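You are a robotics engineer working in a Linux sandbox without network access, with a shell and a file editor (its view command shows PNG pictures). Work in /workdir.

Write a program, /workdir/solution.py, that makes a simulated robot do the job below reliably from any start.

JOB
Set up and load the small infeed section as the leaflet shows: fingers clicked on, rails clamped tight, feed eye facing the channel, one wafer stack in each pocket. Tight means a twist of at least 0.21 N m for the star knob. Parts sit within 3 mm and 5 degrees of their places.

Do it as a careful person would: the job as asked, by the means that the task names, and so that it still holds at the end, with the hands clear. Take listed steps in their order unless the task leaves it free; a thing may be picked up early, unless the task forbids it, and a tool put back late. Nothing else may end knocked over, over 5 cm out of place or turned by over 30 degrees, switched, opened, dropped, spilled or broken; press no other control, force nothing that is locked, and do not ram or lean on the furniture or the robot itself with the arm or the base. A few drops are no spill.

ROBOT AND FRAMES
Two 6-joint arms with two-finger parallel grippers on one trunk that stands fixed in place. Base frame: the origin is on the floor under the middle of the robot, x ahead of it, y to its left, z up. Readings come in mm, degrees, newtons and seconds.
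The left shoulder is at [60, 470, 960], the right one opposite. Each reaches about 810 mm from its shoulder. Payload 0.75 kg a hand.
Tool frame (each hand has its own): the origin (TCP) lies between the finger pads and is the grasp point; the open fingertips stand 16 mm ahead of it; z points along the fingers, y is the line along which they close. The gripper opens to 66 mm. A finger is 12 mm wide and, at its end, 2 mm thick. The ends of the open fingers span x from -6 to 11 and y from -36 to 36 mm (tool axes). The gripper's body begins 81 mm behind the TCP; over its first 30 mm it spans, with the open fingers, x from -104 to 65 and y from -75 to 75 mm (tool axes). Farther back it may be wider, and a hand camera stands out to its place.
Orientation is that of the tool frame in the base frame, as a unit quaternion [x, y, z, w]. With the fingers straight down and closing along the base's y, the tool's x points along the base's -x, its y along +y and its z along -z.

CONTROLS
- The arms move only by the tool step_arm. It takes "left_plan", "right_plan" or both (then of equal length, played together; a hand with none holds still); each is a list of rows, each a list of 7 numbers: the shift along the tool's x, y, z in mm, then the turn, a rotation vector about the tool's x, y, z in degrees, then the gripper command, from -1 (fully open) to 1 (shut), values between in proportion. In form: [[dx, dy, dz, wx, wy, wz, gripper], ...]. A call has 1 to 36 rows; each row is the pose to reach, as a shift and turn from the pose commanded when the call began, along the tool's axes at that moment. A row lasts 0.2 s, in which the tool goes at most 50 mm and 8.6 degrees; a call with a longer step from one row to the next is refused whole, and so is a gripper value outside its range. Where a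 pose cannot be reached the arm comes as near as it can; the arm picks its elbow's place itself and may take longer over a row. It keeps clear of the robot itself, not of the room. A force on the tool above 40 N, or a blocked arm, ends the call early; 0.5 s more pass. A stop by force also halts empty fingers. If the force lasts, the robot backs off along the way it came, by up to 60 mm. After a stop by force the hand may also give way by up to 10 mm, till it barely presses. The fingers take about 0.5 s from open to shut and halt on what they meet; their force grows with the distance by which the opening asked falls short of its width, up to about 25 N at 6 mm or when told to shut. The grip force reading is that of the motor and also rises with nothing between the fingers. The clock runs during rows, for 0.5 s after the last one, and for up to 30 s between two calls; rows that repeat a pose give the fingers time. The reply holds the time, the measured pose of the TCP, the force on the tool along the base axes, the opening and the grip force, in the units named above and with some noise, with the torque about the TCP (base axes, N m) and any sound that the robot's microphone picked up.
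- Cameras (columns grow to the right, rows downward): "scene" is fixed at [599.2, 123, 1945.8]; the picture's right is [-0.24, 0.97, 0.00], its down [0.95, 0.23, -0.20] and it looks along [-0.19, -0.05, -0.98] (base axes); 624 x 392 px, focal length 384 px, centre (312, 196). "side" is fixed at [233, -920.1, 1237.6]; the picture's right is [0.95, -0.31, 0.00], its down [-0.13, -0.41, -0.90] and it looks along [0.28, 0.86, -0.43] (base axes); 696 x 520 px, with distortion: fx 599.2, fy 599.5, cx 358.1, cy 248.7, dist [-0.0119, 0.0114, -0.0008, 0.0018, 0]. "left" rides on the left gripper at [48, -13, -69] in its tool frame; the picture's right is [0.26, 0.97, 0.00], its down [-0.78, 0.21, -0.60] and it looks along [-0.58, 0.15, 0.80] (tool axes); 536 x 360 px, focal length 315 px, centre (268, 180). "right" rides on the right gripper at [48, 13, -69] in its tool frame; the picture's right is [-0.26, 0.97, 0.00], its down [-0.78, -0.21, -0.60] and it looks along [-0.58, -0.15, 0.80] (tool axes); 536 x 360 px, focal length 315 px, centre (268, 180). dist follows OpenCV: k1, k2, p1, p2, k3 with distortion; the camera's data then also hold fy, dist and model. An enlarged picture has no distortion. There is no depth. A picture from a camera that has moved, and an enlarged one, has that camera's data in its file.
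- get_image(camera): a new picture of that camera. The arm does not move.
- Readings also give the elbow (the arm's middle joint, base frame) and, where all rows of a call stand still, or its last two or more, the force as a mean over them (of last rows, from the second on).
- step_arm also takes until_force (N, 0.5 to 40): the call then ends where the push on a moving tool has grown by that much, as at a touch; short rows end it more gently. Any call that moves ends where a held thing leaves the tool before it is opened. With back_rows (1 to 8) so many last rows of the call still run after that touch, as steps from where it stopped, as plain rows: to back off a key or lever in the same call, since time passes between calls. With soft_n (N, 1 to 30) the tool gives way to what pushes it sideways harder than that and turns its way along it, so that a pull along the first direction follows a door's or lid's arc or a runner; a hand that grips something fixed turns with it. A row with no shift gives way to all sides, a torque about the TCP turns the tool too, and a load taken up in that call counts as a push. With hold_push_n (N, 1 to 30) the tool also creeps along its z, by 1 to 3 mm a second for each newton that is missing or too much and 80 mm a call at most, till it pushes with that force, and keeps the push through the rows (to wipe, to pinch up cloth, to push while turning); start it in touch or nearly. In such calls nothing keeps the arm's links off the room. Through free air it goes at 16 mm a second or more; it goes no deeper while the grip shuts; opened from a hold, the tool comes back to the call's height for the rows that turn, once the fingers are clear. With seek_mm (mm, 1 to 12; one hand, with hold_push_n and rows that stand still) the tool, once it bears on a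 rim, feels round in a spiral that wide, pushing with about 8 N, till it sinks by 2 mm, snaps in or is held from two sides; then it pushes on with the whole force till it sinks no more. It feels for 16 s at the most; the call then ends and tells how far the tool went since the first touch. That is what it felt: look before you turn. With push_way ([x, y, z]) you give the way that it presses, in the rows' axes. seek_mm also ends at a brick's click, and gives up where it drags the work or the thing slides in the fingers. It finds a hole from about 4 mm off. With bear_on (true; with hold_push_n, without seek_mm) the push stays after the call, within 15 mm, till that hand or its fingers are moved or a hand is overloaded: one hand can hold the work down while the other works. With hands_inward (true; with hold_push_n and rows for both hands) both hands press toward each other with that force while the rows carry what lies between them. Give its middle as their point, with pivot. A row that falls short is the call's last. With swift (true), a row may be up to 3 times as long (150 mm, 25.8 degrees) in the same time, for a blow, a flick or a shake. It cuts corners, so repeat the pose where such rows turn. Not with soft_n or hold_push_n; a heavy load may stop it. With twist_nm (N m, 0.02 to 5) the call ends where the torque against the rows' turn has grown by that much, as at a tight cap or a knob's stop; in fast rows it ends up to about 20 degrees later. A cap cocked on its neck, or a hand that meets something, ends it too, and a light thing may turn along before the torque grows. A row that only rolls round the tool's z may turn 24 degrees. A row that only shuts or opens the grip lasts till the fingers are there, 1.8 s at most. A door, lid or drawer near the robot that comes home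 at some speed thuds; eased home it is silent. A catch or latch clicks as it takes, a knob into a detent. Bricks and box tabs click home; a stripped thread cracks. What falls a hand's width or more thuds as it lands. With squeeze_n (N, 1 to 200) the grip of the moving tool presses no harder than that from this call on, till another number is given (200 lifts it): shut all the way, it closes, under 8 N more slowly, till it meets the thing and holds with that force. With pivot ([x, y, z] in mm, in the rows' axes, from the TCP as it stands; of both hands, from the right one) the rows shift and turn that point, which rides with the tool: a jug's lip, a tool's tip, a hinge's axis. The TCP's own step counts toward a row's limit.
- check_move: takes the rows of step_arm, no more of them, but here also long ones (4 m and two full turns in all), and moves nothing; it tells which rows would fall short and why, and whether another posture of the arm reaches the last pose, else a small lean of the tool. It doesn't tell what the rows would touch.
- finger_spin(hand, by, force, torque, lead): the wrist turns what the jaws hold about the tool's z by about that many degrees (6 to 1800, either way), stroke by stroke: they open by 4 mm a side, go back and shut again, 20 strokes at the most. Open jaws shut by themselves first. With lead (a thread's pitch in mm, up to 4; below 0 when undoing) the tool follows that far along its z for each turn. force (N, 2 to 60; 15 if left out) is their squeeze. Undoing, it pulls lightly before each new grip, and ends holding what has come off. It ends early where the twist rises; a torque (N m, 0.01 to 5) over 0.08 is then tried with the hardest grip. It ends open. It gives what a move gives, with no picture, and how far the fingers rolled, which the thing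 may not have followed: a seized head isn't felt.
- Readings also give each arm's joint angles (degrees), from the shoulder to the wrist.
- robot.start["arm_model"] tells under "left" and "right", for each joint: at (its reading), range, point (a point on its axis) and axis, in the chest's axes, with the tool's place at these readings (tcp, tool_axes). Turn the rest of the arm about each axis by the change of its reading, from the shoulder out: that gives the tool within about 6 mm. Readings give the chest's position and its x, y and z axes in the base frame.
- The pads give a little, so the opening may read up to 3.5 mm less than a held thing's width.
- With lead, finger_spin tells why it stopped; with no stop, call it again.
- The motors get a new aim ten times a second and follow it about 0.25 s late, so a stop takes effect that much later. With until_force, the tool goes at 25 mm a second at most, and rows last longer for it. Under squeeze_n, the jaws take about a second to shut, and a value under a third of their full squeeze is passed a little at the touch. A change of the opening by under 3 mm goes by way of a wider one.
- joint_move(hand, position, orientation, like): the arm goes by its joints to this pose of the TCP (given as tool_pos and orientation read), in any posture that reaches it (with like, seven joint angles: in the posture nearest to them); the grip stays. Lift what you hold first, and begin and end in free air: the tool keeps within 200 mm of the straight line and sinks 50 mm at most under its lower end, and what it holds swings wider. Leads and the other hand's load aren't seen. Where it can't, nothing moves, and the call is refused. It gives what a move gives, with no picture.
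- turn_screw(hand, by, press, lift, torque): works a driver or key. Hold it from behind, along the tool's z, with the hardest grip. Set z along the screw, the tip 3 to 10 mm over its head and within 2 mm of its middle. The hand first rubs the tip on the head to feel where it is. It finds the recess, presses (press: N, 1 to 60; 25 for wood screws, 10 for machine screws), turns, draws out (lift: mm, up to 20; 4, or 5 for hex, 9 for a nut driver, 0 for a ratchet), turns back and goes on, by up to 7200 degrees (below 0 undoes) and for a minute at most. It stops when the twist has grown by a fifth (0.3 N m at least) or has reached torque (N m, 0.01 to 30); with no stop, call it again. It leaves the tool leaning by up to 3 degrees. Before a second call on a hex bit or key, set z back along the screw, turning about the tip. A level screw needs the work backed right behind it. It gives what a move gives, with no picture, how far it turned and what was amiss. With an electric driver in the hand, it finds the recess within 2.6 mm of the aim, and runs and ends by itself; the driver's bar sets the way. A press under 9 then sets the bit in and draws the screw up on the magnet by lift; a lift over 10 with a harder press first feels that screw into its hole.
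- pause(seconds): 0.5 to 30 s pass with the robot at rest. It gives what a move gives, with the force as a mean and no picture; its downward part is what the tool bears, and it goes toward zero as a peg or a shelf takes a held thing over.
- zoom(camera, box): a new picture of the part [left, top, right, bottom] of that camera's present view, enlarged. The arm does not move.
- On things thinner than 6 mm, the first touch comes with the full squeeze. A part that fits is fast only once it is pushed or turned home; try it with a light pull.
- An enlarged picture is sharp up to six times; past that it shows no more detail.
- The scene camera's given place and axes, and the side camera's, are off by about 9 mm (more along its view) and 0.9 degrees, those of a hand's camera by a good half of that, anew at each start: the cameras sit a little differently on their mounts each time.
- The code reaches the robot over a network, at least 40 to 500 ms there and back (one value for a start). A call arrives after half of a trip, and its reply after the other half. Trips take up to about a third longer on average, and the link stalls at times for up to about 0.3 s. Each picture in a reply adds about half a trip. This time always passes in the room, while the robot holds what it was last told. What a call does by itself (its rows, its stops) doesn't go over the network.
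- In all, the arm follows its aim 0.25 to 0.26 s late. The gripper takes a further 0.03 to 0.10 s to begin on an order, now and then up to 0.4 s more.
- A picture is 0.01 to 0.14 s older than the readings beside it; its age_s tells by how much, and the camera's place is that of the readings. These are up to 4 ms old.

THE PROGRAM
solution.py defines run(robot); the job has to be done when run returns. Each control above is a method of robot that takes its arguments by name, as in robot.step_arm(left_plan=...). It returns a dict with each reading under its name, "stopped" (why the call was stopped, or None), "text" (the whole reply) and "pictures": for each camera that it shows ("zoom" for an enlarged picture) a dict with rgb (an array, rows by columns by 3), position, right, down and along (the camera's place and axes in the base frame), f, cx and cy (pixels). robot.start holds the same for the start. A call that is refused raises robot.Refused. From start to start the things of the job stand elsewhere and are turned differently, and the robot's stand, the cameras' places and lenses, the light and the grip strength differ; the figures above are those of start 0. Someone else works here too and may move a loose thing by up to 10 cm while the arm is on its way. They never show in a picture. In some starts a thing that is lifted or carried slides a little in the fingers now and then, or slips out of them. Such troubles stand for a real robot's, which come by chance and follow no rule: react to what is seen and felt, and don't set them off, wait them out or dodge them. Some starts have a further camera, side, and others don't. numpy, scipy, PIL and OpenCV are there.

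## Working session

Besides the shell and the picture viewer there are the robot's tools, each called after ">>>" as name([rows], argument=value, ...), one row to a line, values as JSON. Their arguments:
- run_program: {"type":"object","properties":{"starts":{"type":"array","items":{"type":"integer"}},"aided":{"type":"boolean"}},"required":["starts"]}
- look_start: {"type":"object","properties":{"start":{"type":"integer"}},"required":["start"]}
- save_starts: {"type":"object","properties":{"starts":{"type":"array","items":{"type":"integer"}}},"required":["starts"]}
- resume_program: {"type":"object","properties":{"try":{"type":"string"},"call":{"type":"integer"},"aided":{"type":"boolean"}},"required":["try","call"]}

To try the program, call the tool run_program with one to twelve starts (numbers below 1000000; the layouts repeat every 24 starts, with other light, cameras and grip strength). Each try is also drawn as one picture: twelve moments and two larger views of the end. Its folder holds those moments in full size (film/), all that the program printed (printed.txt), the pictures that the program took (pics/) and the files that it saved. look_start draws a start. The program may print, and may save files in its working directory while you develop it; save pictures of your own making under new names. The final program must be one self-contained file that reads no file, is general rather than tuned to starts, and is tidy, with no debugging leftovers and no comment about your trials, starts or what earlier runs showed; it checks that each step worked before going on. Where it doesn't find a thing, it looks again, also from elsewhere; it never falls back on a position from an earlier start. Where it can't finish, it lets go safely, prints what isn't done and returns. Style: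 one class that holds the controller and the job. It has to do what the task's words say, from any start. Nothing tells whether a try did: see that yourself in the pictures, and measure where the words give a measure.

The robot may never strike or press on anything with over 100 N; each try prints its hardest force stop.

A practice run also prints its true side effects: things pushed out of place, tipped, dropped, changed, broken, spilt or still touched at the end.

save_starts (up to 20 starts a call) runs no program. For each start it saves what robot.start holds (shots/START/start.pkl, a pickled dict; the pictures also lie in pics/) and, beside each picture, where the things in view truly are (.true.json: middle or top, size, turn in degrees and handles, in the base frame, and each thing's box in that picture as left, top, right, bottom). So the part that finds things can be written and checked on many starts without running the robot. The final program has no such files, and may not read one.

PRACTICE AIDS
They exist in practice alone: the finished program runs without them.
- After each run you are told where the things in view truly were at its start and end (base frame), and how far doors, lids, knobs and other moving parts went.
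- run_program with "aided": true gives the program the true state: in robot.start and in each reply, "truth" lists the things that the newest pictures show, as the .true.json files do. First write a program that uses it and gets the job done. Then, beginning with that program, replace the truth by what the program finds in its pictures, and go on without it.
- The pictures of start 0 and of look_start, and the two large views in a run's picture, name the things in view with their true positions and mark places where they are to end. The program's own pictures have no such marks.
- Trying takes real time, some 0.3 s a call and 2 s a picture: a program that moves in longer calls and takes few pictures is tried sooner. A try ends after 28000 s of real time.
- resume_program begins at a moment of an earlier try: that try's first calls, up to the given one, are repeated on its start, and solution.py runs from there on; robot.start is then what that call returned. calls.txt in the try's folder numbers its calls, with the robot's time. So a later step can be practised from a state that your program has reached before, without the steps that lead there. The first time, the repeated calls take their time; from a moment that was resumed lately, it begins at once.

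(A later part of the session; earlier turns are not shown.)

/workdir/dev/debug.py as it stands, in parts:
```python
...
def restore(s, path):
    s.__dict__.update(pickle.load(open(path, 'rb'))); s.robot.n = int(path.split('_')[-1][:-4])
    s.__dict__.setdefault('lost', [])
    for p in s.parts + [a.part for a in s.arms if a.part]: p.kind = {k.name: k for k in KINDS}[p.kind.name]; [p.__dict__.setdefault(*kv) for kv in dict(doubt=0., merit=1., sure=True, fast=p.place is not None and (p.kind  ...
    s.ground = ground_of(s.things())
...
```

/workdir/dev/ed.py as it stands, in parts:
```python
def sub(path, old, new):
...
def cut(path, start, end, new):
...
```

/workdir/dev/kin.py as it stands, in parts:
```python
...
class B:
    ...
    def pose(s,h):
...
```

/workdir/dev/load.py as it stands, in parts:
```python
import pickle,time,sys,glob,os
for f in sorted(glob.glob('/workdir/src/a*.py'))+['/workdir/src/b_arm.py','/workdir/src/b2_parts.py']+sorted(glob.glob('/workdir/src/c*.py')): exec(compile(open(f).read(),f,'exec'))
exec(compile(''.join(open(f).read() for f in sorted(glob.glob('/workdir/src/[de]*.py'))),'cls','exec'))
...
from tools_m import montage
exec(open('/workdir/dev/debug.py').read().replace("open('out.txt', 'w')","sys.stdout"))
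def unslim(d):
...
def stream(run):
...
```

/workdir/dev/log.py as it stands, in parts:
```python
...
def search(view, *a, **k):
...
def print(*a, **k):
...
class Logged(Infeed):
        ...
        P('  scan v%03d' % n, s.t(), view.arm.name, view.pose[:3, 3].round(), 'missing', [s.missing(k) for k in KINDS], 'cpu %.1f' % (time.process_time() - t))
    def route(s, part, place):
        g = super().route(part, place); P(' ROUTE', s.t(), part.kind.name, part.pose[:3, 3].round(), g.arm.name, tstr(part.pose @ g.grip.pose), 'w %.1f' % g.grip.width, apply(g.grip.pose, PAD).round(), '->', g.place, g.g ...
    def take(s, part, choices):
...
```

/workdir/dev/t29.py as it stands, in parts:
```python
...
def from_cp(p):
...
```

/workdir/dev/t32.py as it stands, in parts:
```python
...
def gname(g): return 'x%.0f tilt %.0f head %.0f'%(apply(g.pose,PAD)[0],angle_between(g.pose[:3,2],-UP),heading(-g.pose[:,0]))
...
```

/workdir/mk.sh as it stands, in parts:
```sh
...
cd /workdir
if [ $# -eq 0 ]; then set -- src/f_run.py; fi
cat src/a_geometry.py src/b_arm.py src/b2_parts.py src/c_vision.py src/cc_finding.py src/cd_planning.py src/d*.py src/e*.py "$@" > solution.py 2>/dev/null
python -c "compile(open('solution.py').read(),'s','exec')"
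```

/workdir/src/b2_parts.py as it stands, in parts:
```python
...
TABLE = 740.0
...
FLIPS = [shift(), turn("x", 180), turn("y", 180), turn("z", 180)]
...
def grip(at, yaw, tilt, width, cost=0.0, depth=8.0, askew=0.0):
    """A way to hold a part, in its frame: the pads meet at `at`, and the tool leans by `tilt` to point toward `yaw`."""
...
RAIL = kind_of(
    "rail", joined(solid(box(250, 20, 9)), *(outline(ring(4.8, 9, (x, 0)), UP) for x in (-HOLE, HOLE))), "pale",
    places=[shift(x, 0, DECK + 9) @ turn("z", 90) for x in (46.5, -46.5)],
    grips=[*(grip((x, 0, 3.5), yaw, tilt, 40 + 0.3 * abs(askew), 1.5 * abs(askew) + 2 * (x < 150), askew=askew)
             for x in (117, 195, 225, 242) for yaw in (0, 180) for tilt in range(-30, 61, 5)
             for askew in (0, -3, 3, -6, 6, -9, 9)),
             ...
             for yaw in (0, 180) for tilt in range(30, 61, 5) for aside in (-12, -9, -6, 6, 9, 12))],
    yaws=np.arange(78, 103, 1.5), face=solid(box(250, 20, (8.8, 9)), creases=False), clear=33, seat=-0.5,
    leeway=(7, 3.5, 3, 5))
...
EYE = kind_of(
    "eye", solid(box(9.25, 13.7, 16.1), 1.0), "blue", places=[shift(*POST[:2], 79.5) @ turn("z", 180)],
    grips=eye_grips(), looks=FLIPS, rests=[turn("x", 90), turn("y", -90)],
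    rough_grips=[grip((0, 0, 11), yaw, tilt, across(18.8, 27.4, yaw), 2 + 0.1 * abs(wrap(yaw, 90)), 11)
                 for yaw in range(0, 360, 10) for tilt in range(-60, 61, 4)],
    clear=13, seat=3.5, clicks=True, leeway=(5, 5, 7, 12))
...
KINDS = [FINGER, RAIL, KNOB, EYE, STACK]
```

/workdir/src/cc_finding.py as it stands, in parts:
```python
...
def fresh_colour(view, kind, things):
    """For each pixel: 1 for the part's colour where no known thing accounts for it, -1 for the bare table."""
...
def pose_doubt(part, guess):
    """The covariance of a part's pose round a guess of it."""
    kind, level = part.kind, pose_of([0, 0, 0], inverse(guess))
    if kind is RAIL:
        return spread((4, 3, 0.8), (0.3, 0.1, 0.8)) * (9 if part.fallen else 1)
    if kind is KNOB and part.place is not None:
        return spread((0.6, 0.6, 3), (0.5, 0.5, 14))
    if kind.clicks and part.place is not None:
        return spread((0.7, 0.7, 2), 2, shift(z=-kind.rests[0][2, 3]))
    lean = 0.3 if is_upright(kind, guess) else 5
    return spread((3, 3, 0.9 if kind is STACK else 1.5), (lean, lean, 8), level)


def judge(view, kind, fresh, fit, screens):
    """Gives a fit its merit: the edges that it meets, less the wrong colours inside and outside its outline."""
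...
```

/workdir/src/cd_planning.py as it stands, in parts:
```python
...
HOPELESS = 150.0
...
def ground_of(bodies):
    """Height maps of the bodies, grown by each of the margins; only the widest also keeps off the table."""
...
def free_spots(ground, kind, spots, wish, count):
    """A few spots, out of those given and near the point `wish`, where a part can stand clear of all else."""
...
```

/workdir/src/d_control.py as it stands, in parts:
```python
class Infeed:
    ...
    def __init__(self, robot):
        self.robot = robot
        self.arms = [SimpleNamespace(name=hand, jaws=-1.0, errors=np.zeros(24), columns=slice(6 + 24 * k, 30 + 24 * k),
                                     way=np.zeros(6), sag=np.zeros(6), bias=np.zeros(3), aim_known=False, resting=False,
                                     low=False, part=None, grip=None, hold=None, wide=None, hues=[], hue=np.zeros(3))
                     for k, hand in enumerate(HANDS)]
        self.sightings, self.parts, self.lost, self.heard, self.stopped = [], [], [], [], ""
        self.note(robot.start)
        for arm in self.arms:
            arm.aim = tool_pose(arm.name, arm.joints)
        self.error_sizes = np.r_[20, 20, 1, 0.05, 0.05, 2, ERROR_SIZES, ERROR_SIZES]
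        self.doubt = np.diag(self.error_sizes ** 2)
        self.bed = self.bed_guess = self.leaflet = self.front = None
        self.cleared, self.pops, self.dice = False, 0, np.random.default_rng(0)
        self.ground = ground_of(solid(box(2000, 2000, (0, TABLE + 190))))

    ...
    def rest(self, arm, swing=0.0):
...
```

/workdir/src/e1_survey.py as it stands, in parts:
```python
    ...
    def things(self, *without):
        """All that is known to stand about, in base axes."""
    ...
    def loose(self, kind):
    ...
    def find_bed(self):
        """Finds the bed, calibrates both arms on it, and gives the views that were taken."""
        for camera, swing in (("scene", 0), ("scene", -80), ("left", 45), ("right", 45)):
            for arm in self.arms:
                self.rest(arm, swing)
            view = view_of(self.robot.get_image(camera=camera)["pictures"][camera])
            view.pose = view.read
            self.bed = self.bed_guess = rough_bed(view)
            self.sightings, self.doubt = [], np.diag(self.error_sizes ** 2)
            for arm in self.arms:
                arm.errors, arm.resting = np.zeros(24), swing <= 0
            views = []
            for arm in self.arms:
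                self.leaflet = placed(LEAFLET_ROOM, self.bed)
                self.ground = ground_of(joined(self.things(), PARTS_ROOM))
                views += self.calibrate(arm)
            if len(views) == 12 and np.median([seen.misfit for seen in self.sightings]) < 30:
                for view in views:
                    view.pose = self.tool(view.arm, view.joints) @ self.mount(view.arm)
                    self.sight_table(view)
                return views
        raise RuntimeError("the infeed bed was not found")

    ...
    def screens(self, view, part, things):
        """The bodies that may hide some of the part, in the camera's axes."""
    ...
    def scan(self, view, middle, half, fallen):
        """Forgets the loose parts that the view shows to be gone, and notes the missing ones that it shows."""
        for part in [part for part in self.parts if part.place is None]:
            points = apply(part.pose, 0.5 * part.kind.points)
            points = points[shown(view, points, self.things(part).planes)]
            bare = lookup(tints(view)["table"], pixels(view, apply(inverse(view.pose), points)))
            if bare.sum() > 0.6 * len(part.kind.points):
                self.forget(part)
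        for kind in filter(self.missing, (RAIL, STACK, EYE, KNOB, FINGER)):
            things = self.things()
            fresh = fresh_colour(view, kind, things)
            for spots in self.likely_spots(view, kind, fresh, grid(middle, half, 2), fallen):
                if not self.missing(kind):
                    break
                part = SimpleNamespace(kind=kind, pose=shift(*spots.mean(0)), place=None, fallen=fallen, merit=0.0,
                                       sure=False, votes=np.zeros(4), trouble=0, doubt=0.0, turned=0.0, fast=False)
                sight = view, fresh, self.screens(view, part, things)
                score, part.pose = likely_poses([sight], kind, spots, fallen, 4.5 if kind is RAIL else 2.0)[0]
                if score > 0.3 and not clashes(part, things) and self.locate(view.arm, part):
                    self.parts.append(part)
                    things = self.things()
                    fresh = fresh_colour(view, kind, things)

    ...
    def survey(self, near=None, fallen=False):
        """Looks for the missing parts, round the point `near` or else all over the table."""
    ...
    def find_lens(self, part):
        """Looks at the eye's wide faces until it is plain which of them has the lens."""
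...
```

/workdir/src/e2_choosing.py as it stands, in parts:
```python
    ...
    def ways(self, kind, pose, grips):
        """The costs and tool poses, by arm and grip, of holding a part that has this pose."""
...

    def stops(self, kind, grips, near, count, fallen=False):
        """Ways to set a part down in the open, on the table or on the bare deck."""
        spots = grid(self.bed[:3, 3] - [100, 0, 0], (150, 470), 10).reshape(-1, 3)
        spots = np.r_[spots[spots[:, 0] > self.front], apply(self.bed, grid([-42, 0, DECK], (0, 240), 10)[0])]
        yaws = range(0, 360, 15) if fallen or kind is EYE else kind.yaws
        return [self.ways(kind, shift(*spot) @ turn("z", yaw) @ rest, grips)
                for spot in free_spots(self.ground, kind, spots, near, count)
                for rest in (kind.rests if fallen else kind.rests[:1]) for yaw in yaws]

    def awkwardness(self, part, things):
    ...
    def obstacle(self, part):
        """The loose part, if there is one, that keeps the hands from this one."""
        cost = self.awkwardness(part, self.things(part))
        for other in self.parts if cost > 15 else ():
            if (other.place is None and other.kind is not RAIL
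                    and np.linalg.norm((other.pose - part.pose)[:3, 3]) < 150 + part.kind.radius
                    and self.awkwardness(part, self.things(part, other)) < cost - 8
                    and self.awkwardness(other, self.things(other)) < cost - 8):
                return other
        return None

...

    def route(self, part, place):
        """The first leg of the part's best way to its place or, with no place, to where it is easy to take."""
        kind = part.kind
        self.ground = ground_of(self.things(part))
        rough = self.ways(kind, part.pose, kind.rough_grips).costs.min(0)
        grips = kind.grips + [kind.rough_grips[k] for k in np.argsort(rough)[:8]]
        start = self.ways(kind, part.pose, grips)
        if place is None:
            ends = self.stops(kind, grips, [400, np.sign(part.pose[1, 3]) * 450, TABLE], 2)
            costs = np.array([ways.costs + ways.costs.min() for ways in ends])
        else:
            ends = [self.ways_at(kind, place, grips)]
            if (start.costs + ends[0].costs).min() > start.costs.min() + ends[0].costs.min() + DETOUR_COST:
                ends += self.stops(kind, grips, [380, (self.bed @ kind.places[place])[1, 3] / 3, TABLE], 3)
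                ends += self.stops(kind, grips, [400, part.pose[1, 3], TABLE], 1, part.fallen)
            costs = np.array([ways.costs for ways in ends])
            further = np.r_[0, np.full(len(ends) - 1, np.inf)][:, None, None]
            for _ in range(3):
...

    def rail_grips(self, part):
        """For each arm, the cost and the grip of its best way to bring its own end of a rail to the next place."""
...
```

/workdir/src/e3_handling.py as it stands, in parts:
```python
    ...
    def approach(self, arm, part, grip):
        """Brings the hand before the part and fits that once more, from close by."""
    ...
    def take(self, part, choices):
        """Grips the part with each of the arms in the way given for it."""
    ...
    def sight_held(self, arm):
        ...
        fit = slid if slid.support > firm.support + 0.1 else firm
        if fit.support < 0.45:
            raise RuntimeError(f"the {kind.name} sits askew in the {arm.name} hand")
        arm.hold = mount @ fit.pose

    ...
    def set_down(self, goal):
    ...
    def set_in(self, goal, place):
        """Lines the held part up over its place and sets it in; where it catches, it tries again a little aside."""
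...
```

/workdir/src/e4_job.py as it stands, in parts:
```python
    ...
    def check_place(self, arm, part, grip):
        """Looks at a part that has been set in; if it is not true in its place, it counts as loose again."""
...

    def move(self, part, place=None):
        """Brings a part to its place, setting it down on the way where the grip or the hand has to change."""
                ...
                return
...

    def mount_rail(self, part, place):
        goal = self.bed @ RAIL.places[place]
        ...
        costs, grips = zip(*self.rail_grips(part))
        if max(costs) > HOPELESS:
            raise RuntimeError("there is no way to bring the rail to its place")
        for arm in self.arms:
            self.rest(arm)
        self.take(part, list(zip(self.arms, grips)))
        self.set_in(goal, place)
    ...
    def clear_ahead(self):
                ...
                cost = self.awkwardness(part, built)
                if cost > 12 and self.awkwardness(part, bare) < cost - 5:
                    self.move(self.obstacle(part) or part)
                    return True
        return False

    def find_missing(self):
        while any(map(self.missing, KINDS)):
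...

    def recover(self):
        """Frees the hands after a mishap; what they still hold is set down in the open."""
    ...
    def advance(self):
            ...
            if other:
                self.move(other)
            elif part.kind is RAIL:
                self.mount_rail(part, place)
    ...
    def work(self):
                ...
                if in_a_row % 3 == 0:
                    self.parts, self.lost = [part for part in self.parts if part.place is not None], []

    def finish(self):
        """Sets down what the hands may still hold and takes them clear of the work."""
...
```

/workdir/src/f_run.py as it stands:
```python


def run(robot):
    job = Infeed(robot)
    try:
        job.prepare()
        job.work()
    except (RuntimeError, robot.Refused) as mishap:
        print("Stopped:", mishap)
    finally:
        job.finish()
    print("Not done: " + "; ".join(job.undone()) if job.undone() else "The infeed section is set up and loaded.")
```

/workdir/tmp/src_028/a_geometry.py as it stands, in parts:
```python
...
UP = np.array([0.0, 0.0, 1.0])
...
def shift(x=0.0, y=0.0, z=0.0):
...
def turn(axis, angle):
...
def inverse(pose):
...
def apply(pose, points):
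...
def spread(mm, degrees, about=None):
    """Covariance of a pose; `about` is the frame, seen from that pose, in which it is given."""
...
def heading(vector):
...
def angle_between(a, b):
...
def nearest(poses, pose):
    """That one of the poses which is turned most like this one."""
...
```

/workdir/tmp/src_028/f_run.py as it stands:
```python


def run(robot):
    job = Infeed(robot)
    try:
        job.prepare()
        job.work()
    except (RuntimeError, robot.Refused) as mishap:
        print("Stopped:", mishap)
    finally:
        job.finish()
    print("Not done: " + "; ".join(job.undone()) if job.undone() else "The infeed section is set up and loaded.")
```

```bash
cd /workdir && cat > tmp/e.py <<'E'
exec(open('/workdir/dev/ed.py').read())
# 1 turned in the jaws
sub('e3_handling.py', "        if fit.support < 0.45:\n", "        if fit.support < 0.45 or arm.opening < arm.grip.width - 4.5:\n")
# 2 obstacles
sub('e2_choosing.py', '''    def stops(self, kind, grips, near, count, fallen=False):
        """Ways to set a part down in the open, on the table or on the bare deck."""''', '''    def stops(self, kind, grips, near, count, fallen=False, hindered=None):
        """Ways to set a part down in the open, on the table or on the bare deck, and clear of one that it hinders."""''')
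sub('e2_choosing.py', '''        yaws = range(0, 360, 15) if fallen or kind is EYE else kind.yaws
        return [self.ways(kind, shift(*spot) @ turn("z", yaw) @ rest, grips)
                for spot in free_spots(self.ground, kind, spots, near, count)
                for rest in''', '''        for point in apply(hindered.pose, hindered.kind.points) if hindered else ():
            spots = spots[np.linalg.norm(spots - point, axis=1) > 110]
        spots = free_spots(self.ground, kind, spots, near, count)
        if not spots:
            raise RuntimeError(f"there is no room to set the {kind.name} down")
        yaws = range(0, 360, 15) if fallen or kind is EYE else kind.yaws
        return [self.ways(kind, shift(*spot) @ turn("z", yaw) @ rest, grips)
                for spot in spots for rest in''')
sub('e2_choosing.py', "            if (other.place is None and other.kind is not RAIL\n", "            if (other.place is None and other.kind is not RAIL and other.shifts < 2\n")
sub('e2_choosing.py', "    def route(self, part, place):", "    def route(self, part, place, hindered=None):")
sub('e2_choosing.py', "* 450, TABLE], 2)", "* 450, TABLE], 2, hindered=hindered)")
sub('e1_survey.py', "sure=False, votes=np.zeros(4), trouble=0, doubt=0.0, turned=0.0, fast=False)", "sure=False, votes=np.zeros(4), trouble=0, shifts=0, doubt=0.0, turned=0.0,\n                                       fast=False)")
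cut('e4_job.py', "    def move(self, part, place=None):", "    def mount_rail", '''    def move(self, part, place):
        """Brings a part to its place, setting it down on the way where the grip or the hand has to change."""
        for _ in range(4):
            if part.kind is EYE:
                self.find_lens(part)
            leg = self.route(part, place)
            self.take(part, [(leg.arm, leg.grip)])
            if leg.place is not None:
                self.set_in(leg.goal, place)
                self.check_place(leg.arm, part, leg.grip)
                return
            self.set_down(leg.goal)
        raise RuntimeError(f"the {part.kind.name} gets no nearer to its place")

    def put_aside(self, part, hindered=None):
        """Brings a part into the open, and away from one that it hinders."""
        part.shifts += 1
        leg = self.route(part, None, hindered)
        self.take(part, [(leg.arm, leg.grip)])
        self.set_down(leg.goal)
        self.approach(leg.arm, part, leg.grip)

    def lay_back(self, part):
        """Takes a fallen rail by its middle and lays it where it was picked up."""
        goal = nearest([self.berth @ flip for flip in FLIPS], part.pose)
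        costs = sum(self.ways(RAIL, pose, RAIL.rough_grips).costs for pose in (part.pose, goal))
        hand, k = np.unravel_index(costs.argmin(), costs.shape)
        part.shifts += 1
        if costs.min() < HOPELESS:
            self.take(part, [(self.arms[hand], RAIL.rough_grips[k])])
            self.set_down(goal)

''')
sub('e4_job.py', '''        if max(costs) > HOPELESS:
            raise RuntimeError("there is no way to bring the rail to its place")
        for arm in self.arms:
            self.rest(arm)
''', '''        for arm in self.arms:
            self.rest(arm)
        if not part.fallen:
            self.berth = part.pose
        elif self.berth is not None and max(costs) > 30 and part.shifts < 2:
            self.lay_back(part)
            return
        if max(costs) > HOPELESS:
            raise RuntimeError("there is no way to bring the rail to its place")
''')
sub('e4_job.py', '''                if cost > 12 and self.awkwardness(part, bare) < cost - 5:
                    self.move(self.obstacle(part) or part)
''', '''                if cost > 12 and part.shifts < 2 and self.awkwardness(part, bare) < cost - 5:
                    other = self.obstacle(part)
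                    self.put_aside(other or part, other and part)
''')
sub('e4_job.py', "                self.move(other)\n", "                self.put_aside(other, part)\n")
sub('d_control.py', "self.leaflet = self.front = None", "self.leaflet = self.front = self.berth = None")
sub('b2_parts.py', """    yaws=np.arange(78, 103, 1.5),""", """    rough_grips=[grip((0, 0, 3.5), yaw, tilt, 40) for yaw in (0, 180) for tilt in range(0, 61, 5)],
    yaws=np.arange(78, 103, 1.5),""")
# 3 fallen rail may be rolled
sub('cc_finding.py', "        return spread((4, 3, 0.8), (0.3, 0.1, 0.8)) * (9 if part.fallen else 1)", "        return spread((12, 9, 2), (5, 0.3, 2.4)) if part.fallen else spread((4, 3, 0.8), (0.3, 0.1, 0.8))")
# 5 searches
cut('e4_job.py', "    def find_missing(self):", "    def recover", '''    def forget_loose(self):
        self.parts, self.lost = [part for part in self.parts if part.place is not None], []

    def find_missing(self):
        """Looks where parts were lost, then all over the table, and in the end for all loose parts afresh."""
        searches = 0
        while any(map(self.missing, KINDS)):
            if searches == 4:
                raise LookupError("not all parts are to be found")
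            if searches == 2:
                self.forget_loose()
            searches += not self.lost
            self.survey(self.lost.pop() if self.lost else None, fallen=True)
        self.lost = []

''')
sub('e4_job.py', "                    self.parts, self.lost = [part for part in self.parts if part.place is not None], []\n\n    def finish", "                    self.forget_loose()\n\n    def finish")
sub('f_run.py', "except (RuntimeError, robot.Refused)", "except (LookupError, RuntimeError, robot.Refused)")
sub('/workdir/dev/log.py', """    def route(s, part, place):
        g = super().route(part, place);""", """    def route(s, part, place, *a):
        g = super().route(part, place, *a);""")
sub('/workdir/dev/debug.py', "dict(doubt=0., merit=1.,", "dict(doubt=0., shifts=0, merit=1.,")
E
python tmp/e.py; sed -n 139,144p src/b2_parts.py
cat > dev/t48.py <<'E'
exec(open('/workdir/dev/t32.py').read().split("\nif __name")[0])
s0=from_cp('runs/042_start96/cp_327.pkl')
for r in s0.loose(RAIL):
    s0.ground=ground_of(s0.things(r)); print('before',r.pose[:3,3],[(round(c,1),gname(g)) for c,g in s0.rail_grips(r)])
berth=max(s0.loose(RAIL),key=lambda r:r.pose[0,3]).pose
s=from_cp('runs/042_start96/cp_386.pkl')
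for r in s.loose(RAIL):
    s.ground=ground_of(s.things(r)); print(r.pose[:3,3],r.fallen,[(round(c,1),gname(g)) for c,g in s.rail_grips(r)])
    if r.fallen:
        c=[s.ways(RAIL,p,RAIL.rough_grips).costs for p in (r.pose,berth)]; h,k=np.unravel_index(sum(c).argmin(),c[0].shape); print(h,gname(RAIL.rough_grips[k]),c[0][h,k],c[1][h,k])
    o=s.obstacle(r)
    if o:
        try: print(o.pose[:3,3], s.route(o,None,r).goal[:3,3])
        except RuntimeError as e: print(e)
rail=[r for r in s.loose(RAIL) if r.fallen][0]
for d in stream('042_start96'):
    if d.get('kind')=='rail' and d['what']=='zoom' and 62<d['n']<359:
        v=unslim(d); v.hue=d['hue']; rail.pose=d['guess']; things=s.things(rail); fresh=fresh_colour(v,RAIL,things); scr=s.screens(v,rail,things)
        f=judge(v,RAIL,fresh,search(v,RAIL.shape,inverse(v.pose)@rail.pose,pose_doubt(rail,rail.pose),scr),scr); T=v.pose@f.pose
        print(d['n'],d['hand'],round(f.merit,2),T[:3,3].round(1),heading(T[:,0]).round(1),angle_between(T[:3,2],UP).round(1))
E
python dev/t48.py
```

```text
                 *(grip((0, 0, 0), yaw, 0, 27, 4, askew=askew) for yaw in range(0, 50, 7) for askew in (-90, 90))],
    turns=[turn("z", k * 360 / 7) for k in range(7)], yaws=range(0, 50, 10),
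    rests=[turn("y", 180), turn("y", -90), turn("y", -71.5), turn("z", 180) @ turn("y", -90),
           turn("z", 180) @ turn("y", -71.5)], clear=KNOB_RISE + 6.5, seat=KNOB_RISE - 0.5, leeway=(3, 3, KNOB_RISE + 3, 90))
EYE = kind_of(
    "eye", solid(box(9.25, 13.7, 16.1), 1.0), "blue", places=[shift(*POST[:2], 79.5) @ turn("z", 180)],
before [378.26 -30.59 749.01] [(np.float64(7.7), 'x241 tilt 40 head -174'), (np.float64(19.7), 'x-241 tilt 35 head -9')]
before [459.91  13.76 749.35] [(np.float64(7.5), 'x241 tilt 40 head -174'), (np.float64(9.0), 'x-241 tilt 45 head -9')]
[378.26 -30.59 749.01] False [(np.float64(7.7), 'x241 tilt 40 head -174'), (np.float64(18.0), 'x-241 tilt 40 head -6')]
[ 384.95 -365.76  763.94] [ 396.82 -435.74  763.85]
[479.72  13.85 745.58] True [(np.float64(8.0), 'x241 tilt 45 head -174'), (np.float64(27.6), 'x-241 tilt 50 head -12')]
0 x0 tilt 30 head 180 1.7596420876238101 0.732233958574433
63 left 0.79 [480.1  14.1 751.1] 95.1 1.0
65 left 0.3 [491.1 -97.8 748.1] 95.2 1.7
67 left 0.97 [481.2  13.1 749.7] 95.2 5.8
194 left 0.79 [481.   11.8 750.2] 95.2 7.8
195 right 0.8 [480.2  13.2 751.1] 95.4 6.3
196 left 0.8 [480.5  13.2 751.3] 95.3 6.0
197 right 0.9 [480.4  12.7 751.6] 95.3 6.2
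281 right 0.86 [482.1  12.4 749.6] 95.1 8.0
290 right 1.0 [380.1 -27.8 748.8] 86.7 0.1
317 left 0.89 [480.8  10.9 750.1] 95.1 5.9
318 right 0.79 [479.9  12.6 751.6] 95.3 6.2
337 left 0.3 [379.4 -30.8 748.7] 86.8 0.4
338 left 1.0 [480.4  12.4 748.5] 95.1 0.8
349 left 0.89 [480.4  10.6 750. ] 95.1 6.1
350 right 0.78 [479.9  13.  751.6] 95.3 5.8
353 left 0.88 [480.5  11.4 750.5] 95.1 7.2
354 right 0.83 [479.8  12.9 751.7] 95.3 5.8
355 left 0.82 [478.7  16.  751.7] 95.3 6.0
356 right 0.82 [479.7  13.3 751.5] 95.4 5.9
357 left 0.81 [479.1  14.4 751.8] 95.2 3.5
358 right 0.8 [479.5  12.9 751.8] 95.4 6.0
```

```bash
cd /workdir && cat mk.sh && wc -l src/*.py && awk 'length>120 {print FILENAME": "FNR}' src/*.py && ls runs | tail -20 && df -h . | tail -1
```

```text
#!/bin/bash
# usage: mk.sh [dev files...]  -> solution.py   (no args: the final program)
cd /workdir
if [ $# -eq 0 ]; then set -- src/f_run.py; fi
cat src/a_geometry.py src/b_arm.py src/b2_parts.py src/c_vision.py src/cc_finding.py src/cd_planning.py src/d*.py src/e*.py "$@" > solution.py 2>/dev/null
python -c "compile(open('solution.py').read(),'s','exec')"
   181 src/a_geometry.py
   163 src/b2_parts.py
   120 src/b_arm.py
   188 src/c_vision.py
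   181 src/cc_finding.py
   122 src/cd_planning.py
   307 src/d_control.py
   212 src/e1_survey.py
   118 src/e2_choosing.py
   273 src/e3_handling.py
   189 src/e4_job.py
    12 src/f_run.py
  2066 total
src/b2_parts.py: 142
038_start39
038_start5
039_start0
039_start24
039_start29
039_start48
039_start5
039_start53
039_start72
039_start77
040_start24
041_start24
042_start26
042_start27
042_start28
042_start29
042_start33
042_start48
042_start53
042_start96
/dev/vda        252G   23G   60G  28% /
```

```bash
cd /workdir && cat src/e4_job.py src/f_run.py
```

```text
    # ------------------------------------------------------------------------ the job

    def check_place(self, arm, part, grip):
        """Looks at a part that has been set in; if it is not true in its place, it counts as loose again."""
        self.hover(arm, part, grip)
        seen = False
        for viewer in itertools.chain([arm], (view.arm for view in self.views_round(part))):
            if self.locate(viewer, part):
                seen = True
                if is_true(part, self.bed):
                    return
        part.place, part.doubt = None, 0.0
        if not seen:
            self.lose(part)
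        raise RuntimeError(f"the {part.kind.name} is not true in its place")

    def press_home(self, part):
        """Presses on a part that has not clicked, or may have come unclipped, with the tips of the shut jaws."""
        self.ground = ground_of(self.things(part))
        grips = presses(part.kind)
        ways = self.ways(part.kind, self.bed @ part.kind.places[part.place], grips)
        hand, k = np.unravel_index(ways.costs.argmin(), ways.costs.shape)
        arm, home = self.arms[hand], ways.tools[hand, k]
        part.pose = nearest(part.pose @ np.array(part.kind.turns), home @ inverse(grips[k].pose))
        self.check_place(arm, part, grips[k])
        top = home if part.fast else pose_of((part.pose @ grips[k].pose)[:3, 3], home)
        self.set_jaws([arm], 0.5)
        self.travel(arm, shift(z=16) @ top)
        self.settle([(arm, shift(z=10) @ top)], (0.8, 0.8, 3))
        self.heard, part.doubt = [], 0.0
        self.glide([(arm, top)], 4)
        snapped = self.click(arm, home)
        self.pops -= snapped and part.fast
        for other in self.parts if self.pops <= 0 else ():
            other.doubt = 0.0
        part.fast |= snapped
        self.glide([(arm, shift(z=25) @ home)], 7)
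        if not part.fast:
            part.place = None
            raise RuntimeError(f"the {part.kind.name} does not click")

    def move(self, part, place):
        """Brings a part to its place, setting it down on the way where the grip or the hand has to change."""
        for _ in range(4):
            if part.kind is EYE:
                self.find_lens(part)
            leg = self.route(part, place)
            self.take(part, [(leg.arm, leg.grip)])
            if leg.place is not None:
                self.set_in(leg.goal, place)
                self.check_place(leg.arm, part, leg.grip)
                return
            self.set_down(leg.goal)
        raise RuntimeError(f"the {part.kind.name} gets no nearer to its place")

    def put_aside(self, part, hindered=None):
        """Brings a part into the open, and away from one that it hinders."""
        part.shifts += 1
        leg = self.route(part, None, hindered)
        self.take(part, [(leg.arm, leg.grip)])
        self.set_down(leg.goal)
        self.approach(leg.arm, part, leg.grip)

    def lay_back(self, part):
        """Takes a fallen rail by its middle and lays it where it was picked up."""
        goal = nearest([self.berth @ flip for flip in FLIPS], part.pose)
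        costs = sum(self.ways(RAIL, pose, RAIL.rough_grips).costs for pose in (part.pose, goal))
        hand, k = np.unravel_index(costs.argmin(), costs.shape)
        part.shifts += 1
        if costs.min() < HOPELESS:
            self.take(part, [(self.arms[hand], RAIL.rough_grips[k])])
            self.set_down(goal)

    def mount_rail(self, part, place):
        goal = self.bed @ RAIL.places[place]
        part.pose = nearest([part.pose @ flip for flip in FLIPS], goal)
        self.ground = ground_of(self.things(part))
        costs, grips = zip(*self.rail_grips(part))
        for arm in self.arms:
            self.rest(arm)
        if not part.fallen:
            self.berth = part.pose
        elif self.berth is not None and max(costs) > 30 and part.shifts < 2:
            self.lay_back(part)
            return
        if max(costs) > HOPELESS:
            raise RuntimeError("there is no way to bring the rail to its place")
        self.take(part, list(zip(self.arms, grips)))
        self.set_in(goal, place)
        for arm in self.arms:
            self.check_place(arm, part, arm.grip)

    def clear_ahead(self):
        """Fetches those parts into the open that would be hard to reach once the bed is built up."""
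        bare = built = self.things(*self.parts)
        for kind in KINDS:
            built = joined(built, *(placed(kind.shape, self.bed @ place) for place in kind.places))
            for part in self.loose(kind) if kind is not RAIL else ():
                cost = self.awkwardness(part, built)
                if cost > 12 and part.shifts < 2 and self.awkwardness(part, bare) < cost - 5:
                    other = self.obstacle(part)
                    self.put_aside(other or part, other and part)
                    return True
        return False

    def forget_loose(self):
        self.parts, self.lost = [part for part in self.parts if part.place is not None], []

    def find_missing(self):
        """Looks where parts were lost, then all over the table, and in the end for all loose parts afresh."""
        searches = 0
        while any(map(self.missing, KINDS)):
            if searches == 4:
                raise LookupError("not all parts are to be found")
            if searches == 2:
                self.forget_loose()
            searches += not self.lost
            self.survey(self.lost.pop() if self.lost else None, fallen=True)
        self.lost = []

    def recover(self):
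        """Frees the hands after a mishap; what they still hold is set down in the open."""
        arms = self.holders()
        if arms and arms[0].part.kind is RAIL:
            self.set_down(arms[0].part.pose)
        elif arms:
            arm, hand = arms[0], int(arms[0] is self.arms[1])
            self.ground = ground_of(self.things())
            stops = self.stops(arm.part.kind, [arm.grip], [380, self.tool(arm)[1, 3], TABLE], 4, arm.part.fallen)
            best = min(stops, key=lambda ways: ways.costs[hand, 0])
            self.set_down(best.tools[hand, 0] @ inverse(arm.grip.pose))
        for arm in self.arms:
            if arm.low:
                self.withdraw([arm])

    def slack(self):
        """The parts that are in their places but not known to be fast."""
        return [part for part in self.parts if part.place is not None and (part.doubt or not part.fast)]

    def undone(self):
        kinds = filter(self.open_places, KINDS)
        return ([f"{len(self.open_places(kind))} x {kind.name} not in place" for kind in kinds]
                + [f"1 x {part.kind.name} not fast" for part in self.slack()])

    def advance(self):
        """Does the next step of the leaflet."""
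        self.recover()
        self.find_missing()
        self.cleared = self.cleared or not self.clear_ahead()
        if not self.cleared:
            return
        if self.slack():
            part = max(self.slack(), key=lambda part: part.doubt)
            (self.tighten if part.kind is KNOB else self.press_home)(part)
        else:
            part, place = self.choose(next(filter(self.open_places, KINDS)))
            other = self.obstacle(part)
            if other:
                self.put_aside(other, part)
            elif part.kind is RAIL:
                self.mount_rail(part, place)
            else:
                self.move(part, place)

    def prepare(self):
        self.find_leaflet(self.find_bed())
        self.survey()
        self.front = min([self.bed[0, 3] - 150, *(part.pose[0, 3] for part in self.parts)])

    def work(self):
        """Goes on step by step; after three mishaps in a row it looks for all loose parts afresh."""
        mishaps = in_a_row = 0
        while self.undone() and mishaps < 40 and in_a_row < 12:
            try:
                self.advance()
                in_a_row = 0
            except (RuntimeError, self.robot.Refused) as mishap:
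                print("Trying again:", mishap)
                mishaps, in_a_row = mishaps + 1, in_a_row + 1
                if in_a_row % 3 == 0:
                    self.forget_loose()

    def finish(self):
        """Sets down what the hands may still hold and takes them clear of the work."""
        for step in (self.recover, *(functools.partial(self.rest, arm) for arm in self.arms)):
            try:
                step()
            except (RuntimeError, self.robot.Refused) as mishap:
                print("While clearing the hands:", mishap)


def run(robot):
    job = Infeed(robot)
    try:
        job.prepare()
        job.work()
    except (LookupError, RuntimeError, robot.Refused) as mishap:
        print("Stopped:", mishap)
    finally:
        job.finish()
    print("Not done: " + "; ".join(job.undone()) if job.undone() else "The infeed section is set up and loaded.")
```

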